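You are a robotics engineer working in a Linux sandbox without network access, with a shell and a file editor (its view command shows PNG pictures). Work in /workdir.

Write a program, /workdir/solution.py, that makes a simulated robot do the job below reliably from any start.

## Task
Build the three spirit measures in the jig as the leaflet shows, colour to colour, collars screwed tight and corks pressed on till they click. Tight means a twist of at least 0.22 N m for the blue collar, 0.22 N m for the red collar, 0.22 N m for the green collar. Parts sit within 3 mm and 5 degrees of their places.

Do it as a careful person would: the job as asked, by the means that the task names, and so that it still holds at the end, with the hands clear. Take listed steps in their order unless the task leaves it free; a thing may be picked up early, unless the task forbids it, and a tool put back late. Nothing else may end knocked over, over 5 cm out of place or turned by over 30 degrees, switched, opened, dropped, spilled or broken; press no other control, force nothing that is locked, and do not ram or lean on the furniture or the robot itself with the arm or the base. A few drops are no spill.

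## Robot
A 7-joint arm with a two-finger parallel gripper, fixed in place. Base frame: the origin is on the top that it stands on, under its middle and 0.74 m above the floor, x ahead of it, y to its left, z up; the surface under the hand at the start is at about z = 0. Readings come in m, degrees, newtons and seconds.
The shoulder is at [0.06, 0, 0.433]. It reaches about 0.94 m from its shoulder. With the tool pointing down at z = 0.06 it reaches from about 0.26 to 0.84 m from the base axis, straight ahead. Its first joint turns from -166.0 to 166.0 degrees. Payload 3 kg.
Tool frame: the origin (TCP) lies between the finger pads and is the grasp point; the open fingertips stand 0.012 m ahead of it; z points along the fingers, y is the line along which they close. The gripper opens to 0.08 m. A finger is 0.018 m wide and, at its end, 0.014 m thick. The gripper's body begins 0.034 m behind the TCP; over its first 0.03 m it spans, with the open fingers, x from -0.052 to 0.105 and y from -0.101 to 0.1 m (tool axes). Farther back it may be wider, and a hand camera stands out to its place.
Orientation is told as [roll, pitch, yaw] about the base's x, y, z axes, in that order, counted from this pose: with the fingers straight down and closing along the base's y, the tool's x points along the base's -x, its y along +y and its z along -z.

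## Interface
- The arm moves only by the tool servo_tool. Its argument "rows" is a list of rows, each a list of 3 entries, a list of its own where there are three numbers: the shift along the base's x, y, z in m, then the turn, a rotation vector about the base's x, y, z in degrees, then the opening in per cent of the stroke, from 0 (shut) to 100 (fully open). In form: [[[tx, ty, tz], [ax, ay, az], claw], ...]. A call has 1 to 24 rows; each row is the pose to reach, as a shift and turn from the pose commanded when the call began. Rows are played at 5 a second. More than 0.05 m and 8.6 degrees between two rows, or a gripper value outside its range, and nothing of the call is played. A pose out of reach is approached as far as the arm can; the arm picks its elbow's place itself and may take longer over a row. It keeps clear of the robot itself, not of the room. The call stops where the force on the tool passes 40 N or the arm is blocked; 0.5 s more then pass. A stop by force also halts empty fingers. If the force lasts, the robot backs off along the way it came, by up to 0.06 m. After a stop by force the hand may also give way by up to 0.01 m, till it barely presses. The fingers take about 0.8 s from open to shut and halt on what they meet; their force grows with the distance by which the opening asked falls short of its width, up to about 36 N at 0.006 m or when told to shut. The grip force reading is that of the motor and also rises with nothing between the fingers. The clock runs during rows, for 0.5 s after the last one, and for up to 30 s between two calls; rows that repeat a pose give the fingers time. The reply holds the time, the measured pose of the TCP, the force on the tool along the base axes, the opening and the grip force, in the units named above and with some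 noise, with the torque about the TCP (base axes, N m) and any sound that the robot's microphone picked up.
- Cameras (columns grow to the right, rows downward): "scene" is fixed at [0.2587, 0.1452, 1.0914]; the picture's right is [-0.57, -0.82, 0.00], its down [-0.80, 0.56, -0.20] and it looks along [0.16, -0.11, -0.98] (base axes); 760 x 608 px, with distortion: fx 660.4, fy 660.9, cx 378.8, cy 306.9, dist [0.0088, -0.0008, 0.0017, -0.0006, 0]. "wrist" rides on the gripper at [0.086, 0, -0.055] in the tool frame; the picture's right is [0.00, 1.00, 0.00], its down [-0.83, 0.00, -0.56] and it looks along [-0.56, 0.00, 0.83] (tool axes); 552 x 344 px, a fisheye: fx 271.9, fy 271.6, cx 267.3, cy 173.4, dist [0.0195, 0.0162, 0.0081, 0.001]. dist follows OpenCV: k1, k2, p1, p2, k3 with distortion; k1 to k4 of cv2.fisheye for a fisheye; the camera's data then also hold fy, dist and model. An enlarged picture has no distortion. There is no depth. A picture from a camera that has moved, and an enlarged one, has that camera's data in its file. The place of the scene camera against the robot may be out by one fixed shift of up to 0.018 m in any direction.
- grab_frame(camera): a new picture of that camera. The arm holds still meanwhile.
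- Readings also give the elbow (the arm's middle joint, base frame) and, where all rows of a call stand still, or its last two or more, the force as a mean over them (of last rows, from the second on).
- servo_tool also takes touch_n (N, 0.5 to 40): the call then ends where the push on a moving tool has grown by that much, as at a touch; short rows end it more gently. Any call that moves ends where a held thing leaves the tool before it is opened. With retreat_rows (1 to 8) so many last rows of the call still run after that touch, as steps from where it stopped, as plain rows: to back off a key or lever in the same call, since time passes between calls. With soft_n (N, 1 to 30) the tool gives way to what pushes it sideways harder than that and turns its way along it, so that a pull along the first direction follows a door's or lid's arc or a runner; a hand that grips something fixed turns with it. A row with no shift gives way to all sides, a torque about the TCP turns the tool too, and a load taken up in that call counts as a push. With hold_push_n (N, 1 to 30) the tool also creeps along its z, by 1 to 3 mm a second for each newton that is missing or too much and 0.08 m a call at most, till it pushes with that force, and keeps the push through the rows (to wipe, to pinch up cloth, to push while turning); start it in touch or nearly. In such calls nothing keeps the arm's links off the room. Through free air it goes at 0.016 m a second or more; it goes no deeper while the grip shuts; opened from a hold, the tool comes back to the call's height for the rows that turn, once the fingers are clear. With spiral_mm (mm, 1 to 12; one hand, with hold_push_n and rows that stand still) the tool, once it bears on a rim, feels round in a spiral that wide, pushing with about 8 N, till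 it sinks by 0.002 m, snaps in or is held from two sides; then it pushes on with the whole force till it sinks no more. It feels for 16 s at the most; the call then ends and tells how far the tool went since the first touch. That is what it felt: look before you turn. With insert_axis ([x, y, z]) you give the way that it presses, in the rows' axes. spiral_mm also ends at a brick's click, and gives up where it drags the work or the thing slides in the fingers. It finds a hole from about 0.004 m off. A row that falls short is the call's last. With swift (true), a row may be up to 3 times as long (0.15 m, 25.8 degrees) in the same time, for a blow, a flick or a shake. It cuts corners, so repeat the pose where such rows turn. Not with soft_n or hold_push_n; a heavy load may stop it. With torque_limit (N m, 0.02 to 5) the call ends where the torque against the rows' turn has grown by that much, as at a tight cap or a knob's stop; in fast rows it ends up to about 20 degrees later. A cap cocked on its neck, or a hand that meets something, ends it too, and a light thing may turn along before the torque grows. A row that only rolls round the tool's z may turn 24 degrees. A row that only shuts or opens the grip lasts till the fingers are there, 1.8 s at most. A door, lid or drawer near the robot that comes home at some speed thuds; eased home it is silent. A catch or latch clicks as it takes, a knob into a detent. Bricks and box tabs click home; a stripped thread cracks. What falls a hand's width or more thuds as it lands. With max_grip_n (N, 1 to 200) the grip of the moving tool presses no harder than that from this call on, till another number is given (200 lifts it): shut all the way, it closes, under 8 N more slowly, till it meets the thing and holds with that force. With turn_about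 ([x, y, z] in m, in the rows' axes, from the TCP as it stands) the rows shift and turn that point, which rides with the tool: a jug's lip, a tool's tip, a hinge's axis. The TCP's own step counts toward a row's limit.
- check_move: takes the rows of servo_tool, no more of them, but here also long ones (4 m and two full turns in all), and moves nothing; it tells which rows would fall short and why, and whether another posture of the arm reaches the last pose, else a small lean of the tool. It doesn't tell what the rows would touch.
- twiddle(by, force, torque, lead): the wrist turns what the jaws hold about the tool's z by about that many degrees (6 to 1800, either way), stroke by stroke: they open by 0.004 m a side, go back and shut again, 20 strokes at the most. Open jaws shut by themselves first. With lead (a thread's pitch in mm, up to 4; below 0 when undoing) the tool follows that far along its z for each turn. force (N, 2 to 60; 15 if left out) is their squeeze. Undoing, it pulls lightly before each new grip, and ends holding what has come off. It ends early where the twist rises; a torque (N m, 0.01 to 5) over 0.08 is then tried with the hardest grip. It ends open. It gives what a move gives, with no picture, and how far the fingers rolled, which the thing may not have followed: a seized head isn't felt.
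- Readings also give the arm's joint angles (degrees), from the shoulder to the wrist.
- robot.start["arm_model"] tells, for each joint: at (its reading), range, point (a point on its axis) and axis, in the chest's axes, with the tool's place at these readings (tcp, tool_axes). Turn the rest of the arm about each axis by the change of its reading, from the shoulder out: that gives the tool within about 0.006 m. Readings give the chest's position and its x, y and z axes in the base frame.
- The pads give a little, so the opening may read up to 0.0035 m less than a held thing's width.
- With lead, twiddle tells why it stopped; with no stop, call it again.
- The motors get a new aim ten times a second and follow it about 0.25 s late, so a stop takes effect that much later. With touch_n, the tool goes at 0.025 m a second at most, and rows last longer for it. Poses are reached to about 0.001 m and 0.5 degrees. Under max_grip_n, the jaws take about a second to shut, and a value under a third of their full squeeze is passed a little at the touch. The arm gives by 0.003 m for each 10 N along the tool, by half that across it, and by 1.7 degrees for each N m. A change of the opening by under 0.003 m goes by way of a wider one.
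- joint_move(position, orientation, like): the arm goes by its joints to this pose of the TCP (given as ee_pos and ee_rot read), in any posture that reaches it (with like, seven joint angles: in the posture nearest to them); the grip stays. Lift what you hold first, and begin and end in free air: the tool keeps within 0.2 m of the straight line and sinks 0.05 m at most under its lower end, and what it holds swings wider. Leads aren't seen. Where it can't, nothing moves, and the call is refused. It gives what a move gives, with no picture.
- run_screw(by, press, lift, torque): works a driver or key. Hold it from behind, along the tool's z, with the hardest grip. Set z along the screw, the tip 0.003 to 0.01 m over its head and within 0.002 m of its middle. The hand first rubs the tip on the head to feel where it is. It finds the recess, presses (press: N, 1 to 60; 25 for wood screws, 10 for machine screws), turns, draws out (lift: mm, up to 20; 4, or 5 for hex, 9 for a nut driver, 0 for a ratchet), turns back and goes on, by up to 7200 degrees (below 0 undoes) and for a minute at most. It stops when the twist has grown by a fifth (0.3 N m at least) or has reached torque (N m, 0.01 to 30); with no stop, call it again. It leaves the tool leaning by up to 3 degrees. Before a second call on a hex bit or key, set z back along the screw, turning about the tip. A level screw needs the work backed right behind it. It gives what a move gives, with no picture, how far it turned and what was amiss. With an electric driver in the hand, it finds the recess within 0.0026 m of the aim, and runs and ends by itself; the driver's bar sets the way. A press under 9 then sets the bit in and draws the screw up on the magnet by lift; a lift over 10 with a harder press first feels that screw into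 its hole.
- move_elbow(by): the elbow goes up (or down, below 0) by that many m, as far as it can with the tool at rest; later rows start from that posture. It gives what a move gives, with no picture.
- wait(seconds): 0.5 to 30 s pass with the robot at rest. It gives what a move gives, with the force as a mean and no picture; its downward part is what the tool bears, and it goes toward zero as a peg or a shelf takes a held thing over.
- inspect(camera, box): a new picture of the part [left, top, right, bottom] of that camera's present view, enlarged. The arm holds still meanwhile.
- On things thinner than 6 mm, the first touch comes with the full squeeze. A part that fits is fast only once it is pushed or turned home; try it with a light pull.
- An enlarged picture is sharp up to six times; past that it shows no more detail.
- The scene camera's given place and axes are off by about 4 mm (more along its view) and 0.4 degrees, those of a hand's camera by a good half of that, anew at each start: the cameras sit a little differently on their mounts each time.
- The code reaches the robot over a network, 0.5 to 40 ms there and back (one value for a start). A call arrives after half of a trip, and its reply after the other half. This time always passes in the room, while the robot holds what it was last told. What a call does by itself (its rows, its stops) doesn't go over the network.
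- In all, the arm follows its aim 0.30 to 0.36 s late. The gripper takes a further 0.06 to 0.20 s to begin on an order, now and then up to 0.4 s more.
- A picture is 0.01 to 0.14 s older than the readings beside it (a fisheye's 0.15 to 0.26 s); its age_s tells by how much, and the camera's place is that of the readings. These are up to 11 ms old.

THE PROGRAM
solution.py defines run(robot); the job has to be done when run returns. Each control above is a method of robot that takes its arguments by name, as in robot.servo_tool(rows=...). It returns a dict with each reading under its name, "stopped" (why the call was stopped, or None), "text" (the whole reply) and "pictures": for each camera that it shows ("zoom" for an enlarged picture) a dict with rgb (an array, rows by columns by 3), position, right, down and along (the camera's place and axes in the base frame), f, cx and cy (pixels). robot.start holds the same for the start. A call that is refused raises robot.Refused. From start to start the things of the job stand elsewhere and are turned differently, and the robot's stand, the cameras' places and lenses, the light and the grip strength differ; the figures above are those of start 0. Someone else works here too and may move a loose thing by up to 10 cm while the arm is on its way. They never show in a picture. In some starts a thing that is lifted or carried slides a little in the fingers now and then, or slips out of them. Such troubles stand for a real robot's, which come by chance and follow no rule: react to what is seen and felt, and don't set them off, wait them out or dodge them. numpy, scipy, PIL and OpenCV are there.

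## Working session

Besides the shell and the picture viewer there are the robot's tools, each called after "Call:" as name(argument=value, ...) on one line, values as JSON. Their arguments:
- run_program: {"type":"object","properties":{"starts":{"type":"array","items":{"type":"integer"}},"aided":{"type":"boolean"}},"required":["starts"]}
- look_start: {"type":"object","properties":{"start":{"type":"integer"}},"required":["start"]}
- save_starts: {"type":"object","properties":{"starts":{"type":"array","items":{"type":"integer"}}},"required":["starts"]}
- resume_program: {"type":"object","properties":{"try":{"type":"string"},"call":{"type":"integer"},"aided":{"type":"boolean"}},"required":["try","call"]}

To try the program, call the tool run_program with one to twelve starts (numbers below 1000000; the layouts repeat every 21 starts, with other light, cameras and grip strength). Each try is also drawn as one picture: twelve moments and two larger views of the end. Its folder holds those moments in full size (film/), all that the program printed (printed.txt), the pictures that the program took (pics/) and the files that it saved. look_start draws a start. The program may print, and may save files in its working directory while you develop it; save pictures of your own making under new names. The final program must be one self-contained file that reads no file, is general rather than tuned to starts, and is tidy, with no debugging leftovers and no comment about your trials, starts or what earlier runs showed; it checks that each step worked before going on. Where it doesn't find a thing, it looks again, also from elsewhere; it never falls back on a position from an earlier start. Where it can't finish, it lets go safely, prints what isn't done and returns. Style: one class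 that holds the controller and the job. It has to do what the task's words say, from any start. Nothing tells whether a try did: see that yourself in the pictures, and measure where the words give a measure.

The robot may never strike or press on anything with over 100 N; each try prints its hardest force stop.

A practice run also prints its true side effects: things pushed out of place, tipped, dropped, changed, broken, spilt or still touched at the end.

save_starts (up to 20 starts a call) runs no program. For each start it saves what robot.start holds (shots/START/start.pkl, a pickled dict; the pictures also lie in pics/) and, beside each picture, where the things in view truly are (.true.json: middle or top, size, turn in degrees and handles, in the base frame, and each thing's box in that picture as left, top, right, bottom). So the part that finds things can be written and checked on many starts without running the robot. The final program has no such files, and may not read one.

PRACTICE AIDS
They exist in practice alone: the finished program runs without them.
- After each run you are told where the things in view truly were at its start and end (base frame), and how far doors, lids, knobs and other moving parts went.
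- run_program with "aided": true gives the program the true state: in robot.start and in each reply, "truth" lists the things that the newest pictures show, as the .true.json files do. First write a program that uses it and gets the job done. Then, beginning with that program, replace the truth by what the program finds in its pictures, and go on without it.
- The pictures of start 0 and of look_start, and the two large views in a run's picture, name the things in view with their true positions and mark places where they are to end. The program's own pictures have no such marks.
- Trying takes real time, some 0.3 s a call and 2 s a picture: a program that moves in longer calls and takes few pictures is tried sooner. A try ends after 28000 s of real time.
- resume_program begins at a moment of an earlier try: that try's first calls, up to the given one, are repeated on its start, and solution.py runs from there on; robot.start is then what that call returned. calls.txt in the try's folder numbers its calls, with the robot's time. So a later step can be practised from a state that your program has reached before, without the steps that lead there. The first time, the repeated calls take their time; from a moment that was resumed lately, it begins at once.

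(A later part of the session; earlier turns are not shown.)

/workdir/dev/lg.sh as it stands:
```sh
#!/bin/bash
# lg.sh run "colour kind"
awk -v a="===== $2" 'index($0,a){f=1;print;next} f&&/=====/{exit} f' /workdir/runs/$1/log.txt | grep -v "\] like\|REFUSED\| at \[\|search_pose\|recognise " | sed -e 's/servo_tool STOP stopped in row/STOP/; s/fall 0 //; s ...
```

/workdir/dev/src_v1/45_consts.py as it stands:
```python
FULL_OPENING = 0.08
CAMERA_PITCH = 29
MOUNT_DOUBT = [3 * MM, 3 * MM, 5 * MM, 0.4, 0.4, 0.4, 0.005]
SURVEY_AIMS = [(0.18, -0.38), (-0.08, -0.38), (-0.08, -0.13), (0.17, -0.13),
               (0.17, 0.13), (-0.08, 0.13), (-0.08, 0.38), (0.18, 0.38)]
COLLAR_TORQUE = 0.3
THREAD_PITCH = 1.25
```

View /tmp/a.png

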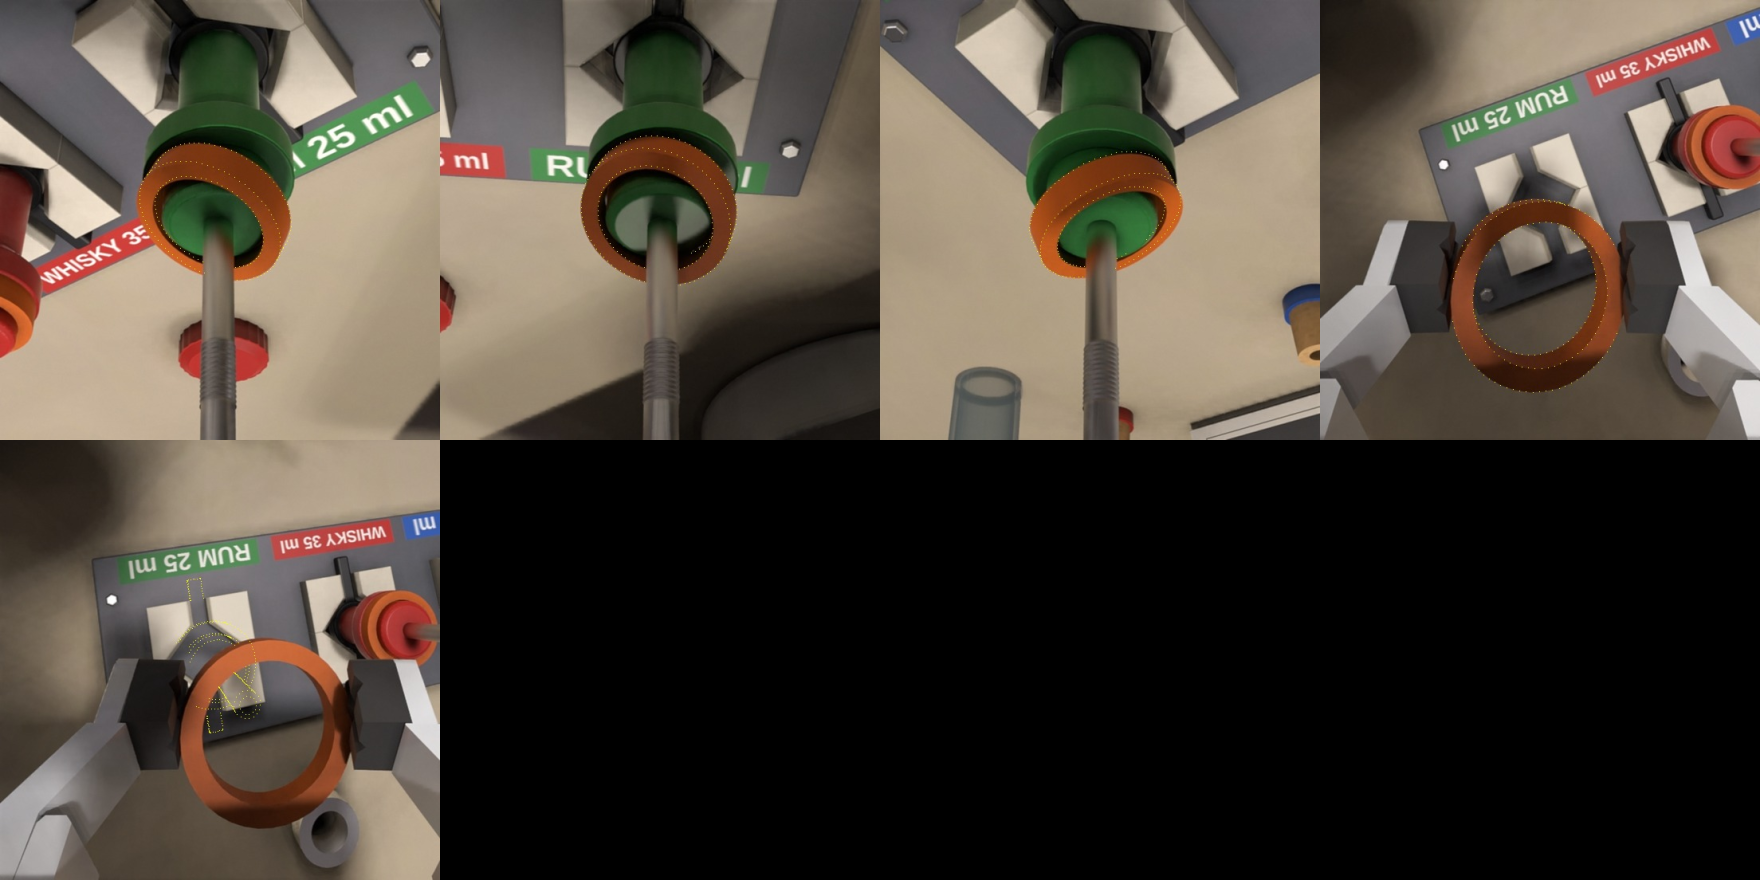

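```bash
cd /workdir/dev; for a in "5 red" "6 green" "8 red"; do set -- $a; ./lg.sh 038_start$1 "$2 seal" 140 | sed -n '/DROP/,$p' | grep -v "carry \|attempt\|measure_body\|STOP.*touch" | head -26; done; grep -n "^\[34[0-9] \|^\[35[0-2] " ../runs/038_start5/log.txt | grep -v fit | cut -c1-160
```

```text
[205 420] DROP seal [361, -10, 128] lean 0
[207 423] red seal: the seal is not in the fingers
[222 443] fit014 search_measure seal p [363.6 -10.8 75.7] d [0. -0.3 -3.3] rot [-0.8 -24.7 -0.7] sup 0.73
[222 443] fit015 fit_on_seat seal p [363.9 -10.8 66.4] d [0.3 -0.3 -0.6] rot [-0.1 0.8 0. ] sup 0.45
[225 462] way fetch 10 cost 36.6 gap 3 tilt 46 [10 12 -12 142 2 72 -2]
[230 475] no way deliver 0
[238 486] way set_down 191 cost 3.6 gap 8 tilt 48 [23 42 5 118 19 65 13]
[239 489] let go seal [391, 244, 12] lean 23 force [-0.3, 0.0, 0.2] w 0.0374
[253 510] candidates 3 ['seal'] 11 ['seal [395, 244, 4] lean 0 0.95', 'seal [264, 102, 4] lean 0 -0.08', 'seal [174, 179, 20] lean 90 -0.14'
[262 543] fit016 study seal p [394.6 243.5 0.3] d [-0.3 -1. 0.3] rot [-0.1 -0.2 0.1] sup 0.80
[264 564] way fetch 415 cost 7.5 gap 9 tilt 46 [21 38 3 127 42 55 16]
[277 583] way deliver 18 cost 0.3 gap 36 tilt 46 [-5 12 -1 142 7 72 4]
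[279 584] fit017 measure_load seal p [-11.5 -0.1 11.5] d [-0. -0.1 -0.4] rot [0.2 0.1 0. ] sup 0.95
[282 593] let go seal [365, -10, 71] lean 0 force [0.1, 0.2, 1.0] w 0.0375
[287 598] fit019 glance_at seal p [364.5 -10.4 68.2] d [0.1 0.1 1.2] rot [1. 2.3 -0. ] sup 0.83
[245 454] DROP seal [263, 104, 94] lean 0
[247 458] green seal: the seal is not in the fingers
[266 487] fit019 search_measure seal p [265.1 104.4 75.4] d [-0.2 -0.8 -3.6] rot [4.8 -19.7 0.2] sup 0.73
[266 487] fit020 fit_on_seat seal p [265.4 104.8 66.9] d [0. -0.3 -0.1] rot [0.4 -1.7 -0. ] sup 0.49
[269 507] way fetch 15 cost 19.5 gap 4 tilt 46 [-12 4 26 159 18 62 10]
[280 524] way deliver 10 cost 0.2 gap 26 tilt 65 [-8 18 14 149 22 75 10]
[282 526] fit021 measure_load seal p [-8.7 -0. 7.3] d [-0.5 -0. 0.6] rot [-0. 0.3 -0. ] sup 0.65
[282 526] fit022 measure_load seal p [-9. 0.5 7.5] d [-0.7 0.5 0.9] rot [-3.3 1.4 -6.7] sup 0.98
[284 529] way deliver 9 cost 0.1 gap 33 tilt 64 [-9 18 17 148 19 75 19]
[286 530] fit023 measure_load seal p [-8.6 0.5 7.2] d [0.3 0. -0.3] rot [-0. -0.7 -0. ] sup 0.96
[342 596] green seal: the seal caught on its way down
[346 600] way deliver 9 cost 0.1 gap 33 tilt 64 [-10 19 17 148 19 76 19]
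[348 601] fit025 measure_load seal p [-8.7 0.8 8.4] d [-0.1 0.2 1.1] rot [0.1 0.4 0. ] sup 0.73
[396 656] green seal: the seal caught on its way down
[413 674] way set_down 107 cost 2.4 gap 11 tilt 45 [38 47 13 109 28 60 28]
[414 678] let go seal [305, 439, 9] lean 20 force [0.0, 1.4, 0.1] w 0.0371
[429 700] candidates 3 ['seal'] 14 ['seal [307, 438, 4] lean 0 0.94', 'seal [319, 585, 4] lean 0 -0.20', 'seal [318, 271, 28] lean 90 -0.32'
[439 736] fit027 study seal p [306.5 438.2 0.8] d [-0.8 0.1 0.8] rot [0.4 -0.6 -131.1] sup 0.85
[442 766] way fetch 381 cost 7.8 gap 9 tilt 46 [46 43 3 116 53 54 25]
[463 791] way deliver 7 cost 0.5 gap 23 tilt 47 [31 5 -16 158 21 63 7]
[465 792] fit028 measure_load seal p [-12.2 0.1 11.8] d [-0.3 0.1 0.2] rot [0.1 0.4 0. ] sup 0.95
[485 818] let go seal [266, 105, 71] lean 0 force [-1.2, -0.4, 1.2] w 0.0373
[490 823] fit030 glance_at seal p [265.7 104.8 68.6] d [0.5 0.1 1.6] rot [-0.1 0.7 -0. ] sup 0.52
[187 361] DROP seal [265, 304, 92] lean 0
[189 369] red seal: the seal is not in the fingers
[205 391] fit014 search_measure seal p [265.4 304.9 76.4] d [0.9 5.1 -2.6] rot [-27. 4. 0.9] sup 0.53
[205 391] fit015 fit_on_seat seal p [264.8 299.9 66.4] d [0.3 0.1 -0.6] rot [-0.8 2. 0. ] sup 0.42
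[208 415] way fetch 15 cost 19.2 gap 10 tilt 60 [70 28 -6 121 -13 90 -11]
[218 432] way deliver 32 cost 10.2 gap 61 tilt 33 fall 60 [57 12 0 141 -2 60 -2]
[220 433] fit016 measure_load seal p [-7.8 -0.1 7.1] d [0.5 -0.1 -0.1] rot [0.8 3.5 0.1] sup 0.96
[222 438] let go seal [265, 300, 132] lean 0 force [0.4, 0.1, 0.3] w 0.0373
[227 443] fit018 glance_at seal p [264.6 299.3 69.1] d [-0.4 -0.4 2.1] rot [1.3 -1.1 -0. ] sup 0.67
104:[340 696]     way fetch 15 cost 20.6 gap 10 tilt 60 fall 0 [-11  18 -15 143  16  80   1]
105:[345 707]     carry n 5 zmax 0.19 0.1s
106:[350 712]     way deliver 8 cost 0.4 gap 32 tilt 41 fall 0 [ -5   4 -25 160  28  57  10]
109:[352 714]     search_pose measure_load 1 seal  [-7, 0, 4] lean 134 sup 0.97 1s
110:[352 714]     carry n 4 zmax 0.19 0.1s
```

```bash
cd /workdir/dev; ls; wc -l src/*; cat src/45_consts.py src/70_job.py
```

```text
ba.py
ba2.py
base0.py
base1.py
base2.py
build.py
cal.pkl
data.py
det.py
det2.py
det3.py
ed.py
exp1.py
exp2.py
exp3.py
exp4.py
exp5.py
exp6.py
exp7.py
exp8.py
exp_still.py
exp_survey.py
hooks.py
jigba.py
jigs.pkl
kin.py
kin_body.py
leaf.py
lg.sh
mo.py
off.py
prof.py
rows.pkl
run1.py
spy.py
src
src_v1
src_v2a
t1.py
t10.py
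t11.py
t12.py
t13.py
t14.py
t15.py
t16.py
t17.py
t18.py
t19.py
t2.py
t20.py
t21.py
t22.py
t23.py
t24.py
t25.py
t26.py
t27.py
t3.py
t4.py
t5.py
t6.py
t7.py
t8.py
t9.py
util.py
vis0.py
  230 src/10_geometry.py
   99 src/20_arm.py
  240 src/30_vision.py
  206 src/40_parts.py
   17 src/45_consts.py
  244 src/50_motion.py
  191 src/60_looking.py
  394 src/70_job.py
 1621 total
FULL_OPENING = 0.08
FULL_GRIP, LIGHT_GRIP = 200, 2
CAMERA_PITCH = 29
MOUNT_DOUBT = [3 * MM, 3 * MM, 5 * MM, 0.4, 0.4, 0.4]
SURVEY_AIMS = [(0.18, -0.38), (-0.08, -0.38), (-0.08, -0.13), (0.17, -0.13),
               (0.17, 0.13), (-0.08, 0.13), (-0.08, 0.38), (0.18, 0.38)]
SPOTS_ON_JIG = [(x, y, JIG_FLOOR if x else JIG_TOP) for x in (-0.05, 0, 0.045) for y in np.linspace(-0.14, 0.14, 7)]
GRASP_TILTS = (0, 12, -12, 22, -20, 32, 46, -28, 39, 60)
FEELING_BEARINGS = np.array([0, 180, 60, 240, 120, 300])
CONVINCING = 0.5
SAFE_HEIGHT = 0.23
FAR_OUT = 0.81
COLLAR_TORQUE = 0.3
THREAD_PITCH = 1.25
ATTEMPTS, SAME_SETBACKS = 30, 5


    # ------------------------------------------------------------ picking up

    def parts_for(self, kind, colour):
        """The loose parts of that kind and colour, handiest first; the table is searched again if none is known."""
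        for searched in (False, True):
            parts = [part for part in self.loose if part.sure and part.kind == kind and part.colour in (None, colour)]
            if parts:
                return sorted(parts, key=lambda part: level_distance(part.p, self.jig.p) - part.studied)
            if not searched:
                self.loose = [part for part in self.loose if part.kind != kind or not part.sure]
                self.count_fallen(self.survey(self.random.permutation([0, 15, 30])))
        raise RuntimeError(f"no {kind} was found")

    def grasp_option(self, part, R):
        """The way down onto a part with the tool in these axes, and the load that it gives."""
        kind, skin = KINDS[part.kind], skin_of(part)
        skew = abs(R[:, Y] @ part.R[:, Z])
        height = kind.grip if skew < ASKEW or part.kind == "body" else kind.centre
        back = 7 * MM * UP if level_distance(part.p, SHOULDER) < FAR_OUT else -9 * MM * R[:, Z]
        p = part.p + (height * MM + SPACER_RISE * (part.shape is TALL_BODY)) * part.R[:, Z] + back
        foot = max(skin[:, Z].min(), 0)
        p[Z] = max(p[Z], foot + (12 * abs(R[Z, Z]) + 9 * abs(R[Z, X]) + 1.5) * MM)
        stems = [skin_of(body)[:, Z].max() for body in self.built() if level_distance(body.p, centre_of(part)) < 0.025]
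        rise = max(skin[:, Z].max() + 0.045 - p[Z], 0.06, max(stems, default=0) + 0.02 - foot)
        load = held(part, p, R)
        x, y, z = skin_of(load).T
        span = 2 * abs(y[np.hypot(x, z) < 0.025]).max()
        opening = min(span + 17 * MM, FULL_OPENING)
        fits = gap_to_boxes(skin_of(load), hand_boxes(opening)).min() > 2 * MM
        return Record(path=[(p + share * rise * UP, R) for share in (1, 0.5, 0.2, 0)], opening=opening, load=load,
                      span=span, fits=fits, cost=lean(-R) / 10 + 25 * skew)

    def grasp_options(self, part, tilt):
        yaws = heading(part.R[:, Z]) + np.arange(0, 360, 6)
        options = (self.grasp_option(part, tool_axes(yaw, tilt)) for yaw in yaws)
        return (option for option in options if option.fits)

    def grasps(self, part, colour):
        """The ways to take a part, best first; it counts how well the part can then be put in place or set down."""
        standing = abs(part.R[Z, Z]) > 0.99
        ranked = []
        for tilt in GRASP_TILTS:
            onward = None
            for option in self.rank(self.grasp_options(part, tilt), [part])[:None if standing else 5]:
                if onward is None or part.kind == "body" or not standing:
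                    ways = self.placements(option.load, colour)
                    onward = ways[0].cost if ways else 25 + uprightings(option.load)[0].cost
                ranked.append(changed(option, cost=option.cost + onward))
            if min((option.cost for option in ranked), default=np.inf) < 4 + abs(tilt) / 10:
                break
        return by_cost(ranked)

    def hemmed_in(self):
        """The small parts that the hand could hardly take once the measures stand in the jig."""
        self.fixtures.append(placed(FINISHED_MEASURES, self.jig.p, self.jig.R))
        parts = [part for part in self.loose if part.sure and part.kind != "body" and not any(
            way.gap > 6 * MM for tilt in GRASP_TILTS for option in self.grasp_options(part, tilt)
            for way in self.rank([option], self.loose))]
        self.fixtures.pop()
        return parts

    def crowding(self, part):
        """The loose parts that may be in the way of taking this one, nearest first."""
        near = [other for other in self.loose if other is not part and other.sure
                and level_distance(centre_of(other), centre_of(part)) < 0.06 + other.shape.height]
        return sorted(near, key=lambda other: level_distance(other.p, part.p))

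    def sight_part(self, part):
        """A standing part as a close picture shows it."""
        view = self.zoom(part.p + UP * min(part.shape.height, 0.1) / 2, 0.04 + part.shape.height / 4)
        others = self.neighbours(part)
        seen = recognise([view], part.p, 0.014, others)
        fit = fit_pose([view], seen, [2 * MM, 2 * MM, 0, 0, 0, 3 * (seen.kind == "body")], 8, others=others)
        if name_of(seen) != name_of(part) or seen.score < 0.35 or fit.support < 0.35:
            raise RuntimeError(f"the {part.kind} is not where it was")
        return fit

    def fetch(self, parts, colour=None):
        """Takes one of the parts for the measure of a colour, or only to move it; tells if any could be reached."""
        for part in parts:
            way = self.go_to_best(self.grasps(part, colour))
            if way is not None:
                self.set_opening(way.opening)
                self.pick_up(part, way.path[0][1], colour)
                return True
        return False

    def pick_up(self, part, R, colour):
        self.forget(part)
        self.stray = changed(part, bound_for=colour)
        part = changed(part if part.studied else self.sight_part(part), bound_for=colour)
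        way = self.grasp_option(part, R)
        (above, _), (p, _) = way.path[0], way.path[-1]
        if np.linalg.norm(above - self.p) > 3 * MM:
            self.move(above, R)
        self.move(p + UP * MM, R, touch_n=10)
        self.settle(p, R, 0.8 * MM)
        self.set_opening(0)
        if self.width < 0.45 * way.span:
            raise RuntimeError(f"the fingers missed the {part.kind}")
        self.stray, self.load = None, changed(squeezed(held(part, self.p, self.R)), least_width=0.65 * self.width)
        self.move(above, R)

    # ------------------------------------------------------------ putting in place

    def seat_of(self, kind, colour):
        """The part at its place in the measure of that colour."""
        if kind == "body":
            return make_part(kind, colour, self.on_table(0, SOCKET_Y[colour] * MM, JIG_FLOOR), self.jig.R)
        body = self.stacks[colour][0]
        height = KINDS[kind].seat * MM + SPACER_RISE * (colour == "red" and kind in ("collar", "cork"))
        return make_part(kind, colour, body.p + height * body.R[:, Z], aligning(UP, body.R[:, Z]) @ self.jig.R)

    def placement(self, load, colour, yaw):
        """The way from above the measure down to the seat, or as far as the stem lets the hand go."""
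        kind, seat = KINDS[load.kind], self.seat_of(load.kind, colour)
        R = seat.R @ spin(Z, yaw if load.kind == "body" else yaw - heading(load.R[Y])) @ load.R.T
        seated, axis, rise, fall = seat.p - R @ load.p, seat.R[:, Z], 0.06, 0
        for body in self.stacks[colour][:1]:
            tip = body.p + body.shape.height * axis
            rise = tip[Z] - seat.p[Z] + 0.02
            lifts = np.arange(0, rise, 0.5 * MM)
            stem = np.linspace(tip, tip - 0.07 * axis, 15) - seated - lifts[:, None, None] * axis
            fall = lifts[gap_to_boxes(stem @ R, [*HOUSING, *CAMERA]).min(axis=1) < 3 * MM].max(initial=0)
        return Record(path=[(seated + lift * axis, R) for lift in np.linspace(rise, fall, 4)], seated=seated, yaw=yaw,
                      fall=fall, opening=(kind.width + 12) * MM, cost=fall / (0.006 if kind.entry else 0.03))

    def placements(self, load, colour):
        """The ways to bring a load upright onto its seat, best first; none if it is held too far askew."""
        if colour is None or abs(load.R[Y, Z]) > ASKEW or lean(-load.R) > 65:
            return []
        yaws = range(0, 360, 180 if load.kind == "body" else 10)
        return self.rank([self.placement(load, colour, yaw) for yaw in yaws], self.stacks[colour])

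    def measure_load(self, view):
        """Corrects the load's pose in the fingers, in case it has slid; tells whether it has slid far."""
        view = changed(view, eye=(view.eye - self.p) @ self.R, axes=self.R.T @ view.axes,
                       hand=(ORIGIN, UPRIGHT, self.width))
        before = self.load
        fit = fit_pose([view], before, [2 * MM, 0.5 * MM, 2 * MM, 1, 3, 3 if before.kind == "body" else 0.5], 25)
        if fit.support < (0.5 if before.shape.clear else 0.68):
            slides = (0, 0.016, 0.032) if before.kind == "body" else (0,)
            guesses = [changed(before, p=before.p - slide * before.R[:, Z]) for slide in slides]
            fit = best_supported([fit] + [search_pose([view], guess, 30, (9 * MM, 0, 9 * MM)) for guess in guesses])
        if fit.support < 0.35:
            raise RuntimeError(f"the {fit.kind} was not made out in the fingers")
        self.load = fit
        return np.linalg.norm(fit.p - before.p) > 8 * MM or np.linalg.norm(turn_between(before.R, fit.R)) > 5

    def measure_body(self, view, colour):
        """Corrects the pose of a body, which has some play in its socket."""
        stack = self.stacks[colour]
        others = self.neighbours(stack[0]) + ([self.carried()] if self.load else [])
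        fit = fit_pose([view], stack[0], [0.7 * MM, 0.7 * MM, 0, 0.4, 0.4, 1], 8, others=others)
        if fit.support > 0.4:
            stack[0] = fit

    def lower(self, way):
        """Lets the load down, trying a little to each side if it catches on a rim; tells whether it got to its seat."""
        kind = KINDS[self.load.kind]
        (above, R), (low, _) = way.path[0], way.path[-1]
        axis = unit(above - way.seated)
        entry = above - 0.016 * axis if kind.entry is None else way.seated + max((kind.entry + 3) * MM, way.fall) * axis
        overshoot, push = (5 * MM, 18) if self.load.kind == "cork" else (2 * MM * (way.fall == 0), 5)
        around = spin(Z, FEELING_BEARINGS + 30 * self.load.tries)[:, :, X] * (1 + self.load.tries) * 0.4 * MM
        for offset in [ORIGIN, *around] if kind.entry else [ORIGIN]:
            if self.servo(entry + offset, R, touch_n=8):
                break
            self.settle(entry + offset, R, 0.5 * MM)
            if (entry - low)[Z] > MM:
                self.servo(low + offset - overshoot * axis, R, 5 * MM, touch_n=push)
            if (self.p - low)[Z] < (kind.proud + 3) * MM:
                return True
        return False

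    def deliver(self):
        """Carries the load to its measure and lets it down onto its seat, or else sets it down to take it anew."""
        name, colour = self.load.kind, self.load.bound_for
        self.load.tries += 1
        way = self.go_to_best(self.placements(self.load, colour)) if self.load.tries <= 3 else None
        if way is None:
            return self.set_down()
        view = self.zoom(centre_of(self.carried()), 0.075) if name == "body" else self.zoom(self.p - 0.055 * UP, 0.065)
        if self.measure_load(view):
            return self.deliver()
        if name != "body":
            self.measure_body(view, colour)
        way = self.placement(self.load, colour, way.yaw)
        if not self.lower(way):
            self.move(*way.path[0])
            raise RuntimeError(f"the {name} caught on its way down")
        self.let_go()
        self.move(*way.path[0])
        self.note_if_seated(self.glance_at(self.seat_of(name, colour)), colour)

    def set_down(self):
        """Stands the load on a free spot of the table, as nearly upright as the hand allows."""
        spots = self.table_spots()
        merit = np.minimum(self.room_at(spots), 0.13) - 0.3 * abs(level_distance(spots, SHOULDER) - 0.45)
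        merit -= 0.1 * level_distance(spots, self.p)
        options = []
        for pose in uprightings(self.load)[:3]:
            for spot in spots[np.argsort(-merit)[:6]]:
                for yaw in range(0, 360, 30):
                    p, R = spot + pose.height * UP, tool_axes(yaw, pose.tilt)
                    options.append(changed(pose, path=[(p + 0.06 * UP, R), (p, R)], opening=FULL_OPENING))
        way = self.go_to_best(self.rank(options))
        if way is None:
            raise RuntimeError(f"there is no room to set the {self.load.kind} down")
        (above, R), (p, _) = way.path
        self.servo(p, R, touch_n=3)
        self.let_go()
        self.set_opening(self.width + 20 * MM)
        self.move(above, R)

    # ------------------------------------------------------------ checking and fastening

    def fit_on_seat(self, views, seat):
        doubt = [MM, MM, 2 * MM, 2, 2, 3] if seat.kind == "body" else [0.7 * MM, 0.7 * MM, 3 * MM, 4, 4, 0]
        return fit_pose(views, seat, doubt, 16, others=self.neighbours(seat))

    def glance_at(self, seat):
        """The part on a seat as a picture from the present pose shows it."""
        return self.fit_on_seat([self.zoom(centre_of(seat), 0.03 + seat.shape.height / 3)], seat)

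    def note_if_seated(self, fit, colour):
        """Takes the stray onto the stack if the fit shows it at its place."""
        seat = self.seat_of(fit.kind, colour)
        if fit.support > CONVINCING and sits_on(fit, seat, KINDS[fit.kind].proud * MM):
            self.stacks[colour].append(changed(seat, p=np.r_[fit.p[:Z], seat.p[Z]]) if fit.kind == "body" else seat)
            self.stray = None

    def search_measure(self, seat, colour):
        """Looks from several sides for the stray on its seat or hanging over it."""
        views = self.look_round(centre_of(seat) + 0.015 * UP, 0.2, 0.05 + seat.shape.height / 3, (50, 35))
        guess, spread = changed(seat, p=seat.p + 0.012 * UP), 15 if seat.kind == "body" else 40
        fit = search_pose(views, guess, spread, (5 * MM, 5 * MM, 16 * MM), self.neighbours(seat))
        fit = best_supported([fit, self.fit_on_seat(views, seat)])
        self.note_if_seated(fit, colour)
        if self.stray and fit.support > CONVINCING:
            self.adopt(changed(fit, studied=True))

    def trace(self):
        """Finds the stray: at its measure, near its last place, or anywhere on the table."""
        kind, colour, spot = self.stray.kind, self.stray.bound_for, centre_of(self.stray) * [1, 1, 0]
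        if colour and level_distance(spot, self.seat_of(kind, colour).p) < 0.05:
            self.search_measure(self.seat_of(kind, colour), colour)
        if kind in self.missing_kinds():
            self.count_fallen(self.look_round(spot, 0.42, 0.2, (15, 0, 30)), least_score=0.45)
        if kind in self.missing_kinds():
            self.count_fallen(self.survey(self.random.permutation([0, 15, 30])))
        if kind in self.missing_kinds():
            raise RuntimeError(f"the {kind} was not found again")
        self.stray = None

    def poses_over(self, p, opening):
        return [Record(path=[(p + 0.05 * UP, tool_axes(yaw)), (p - 3 * MM * UP, tool_axes(yaw))], opening=opening,
                       cost=0, yaw=yaw) for yaw in range(0, 360, 10)]

    def tighten(self, colour):
        """Screws the collar down, with the longest strokes that there is room for, until the twist has twice risen."""
        stack = self.stacks[colour]
        p, opening = stack[-1].p + 15 * MM * UP, (KINDS["collar"].width + 12) * MM
        free = {pose.yaw: pose for pose in self.rank(self.poses_over(p, opening), stack) if pose.gap > 6 * MM}
        options = []
        for pose in free.values():
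            stroke = next((angle for angle in range(0, 140, 10) if (pose.yaw - angle - 10) % 360 not in free), 140)
            stroke = min(stroke, int(JOINT_HIGH[6] - pose.joints[6]))
            if stroke >= 30:
                options.append(changed(pose, cost=pose.cost + 200 / stroke, stroke=stroke))
        way = self.go_to_best(by_cost(options))
        if way is None:
            raise RuntimeError("there is no room to turn the collar")
        (above, R), tight = way.path[0], 0
        self.set_opening(opening)
        for _ in range(2200 // way.stroke):
            self.move(p, R)
            self.settle(p, R, 0.8 * MM)
            self.note(self.robot.twiddle(by=way.stroke, force=20, torque=COLLAR_TORQUE, lead=THREAD_PITCH))
            self.opening = self.width
            tight = tight + 1 if "rose to the torque" in self.reply["text"] else 0
            if tight == 2:
                return self.move(above)
        raise RuntimeError("the collar did not get tight")

    def press_cork(self, colour):
        """Presses the cork home with the tips of the shut fingers."""
        stack = self.stacks[colour]
        p = stack[-1].p + (stack[-1].shape.height + 12 * MM) * UP
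        way = self.go_to_best(self.rank(self.poses_over(p, 0), stack))
        if way is None:
            raise RuntimeError("there is no room to press the cork")
        above, R = way.path[0]
        self.set_opening(0)
        self.move(p + 0.012 * UP, R)
        self.settle(p + 0.012 * UP, R, 0.8 * MM)
        self.servo(p - 8 * MM * UP, R, 4 * MM, touch_n=25)
        self.move(above, R)
        self.set_opening(0.05)

    def fasten(self, colour):
        """Tightens a collar, presses a cork that hasn't clicked yet, and looks whether they are then home."""
        part = self.stacks[colour][-1]
        if part.kind == "collar":
            self.tighten(colour)
        elif part.kind == "cork" and not self.clicked:
            self.press_cork(colour)
        else:
            return
        if not (part.kind == "cork" and self.clicked or sits_on(self.glance_at(part), part)):
            raise RuntimeError(f"the {part.kind} is not home")

    # ------------------------------------------------------------ the job

    def carry_on(self):
        if self.load:
            self.deliver()
        if self.stray:
            self.trace()

    def make_room(self):
        """Moves a part that the measures would hem in; tells whether there is none left to move."""
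        if not (self.load or self.stray or self.fetch(self.hemmed_in())):
            return True
        self.carry_on()
        return False

    def advance(self, kind, colour):
        """Takes a part on from wherever it is now; tells whether it is then in place and fast."""
        def in_place():
            return any(part.kind == kind for part in self.stacks[colour])

        if not (self.load or self.stray or in_place()):
            parts = self.parts_for(kind, colour)
            if not (self.fetch(parts, colour) or self.fetch(self.crowding(parts[0]))):
                raise RuntimeError(f"there is no way to the {kind}")
        self.carry_on()
        if in_place():
            self.fasten(colour)
        return in_place()

    def back_off(self):
        if self.load is None:
            self.set_opening(self.width + 10 * MM)
        if self.p[Z] < SAFE_HEIGHT:
            self.servo(np.r_[self.p[:Z], SAFE_HEIGHT])

    def persist(self, task, step):
        """Repeats a step until it tells that it is done, backing off after each setback, unless one keeps coming."""
        setbacks = []
        for _ in range(ATTEMPTS):
            try:
                if setbacks:
                    self.back_off()
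                if step():
                    return True
                setbacks = []
            except (RuntimeError, self.robot.Refused) as setback:
                print(f"{task}: {setback}")
                setbacks.append(str(setback))
                if setbacks.count(setbacks[-1]) == SAME_SETBACKS:
                    break
        return False

    def clear_hand(self):
        """Leaves the hand empty and away from the work."""
        self.back_off()
        if self.load:
            self.set_down()
        self.stray = None
        return True

    def add_part(self, kind, colour):
        if kind == "body":
            self.persist("making room", self.make_room)
        self.clicked = False
        return self.persist(f"{colour} {kind}", lambda: self.advance(kind, colour))

    def run(self):
        """Follows the leaflet; a measure that can't be taken further is left, and the others go on."""
        going = set(COLOURS) if self.persist("taking stock", self.take_stock) else set()
        undone = []
        for kind, colours in LEAFLET_STEPS:
            for colour in colours:
                if colour in going and not self.add_part(kind, colour):
                    going = going - {colour} if self.persist("letting go", self.clear_hand) else set()
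                if colour not in going:
                    undone.append(f"{colour} {kind}")
        self.persist("letting go", self.clear_hand)
        print("Not done: " + ", ".join(undone) if undone else "The three measures are built.")


def run(robot):
    MeasureBuilder(robot).run()
```

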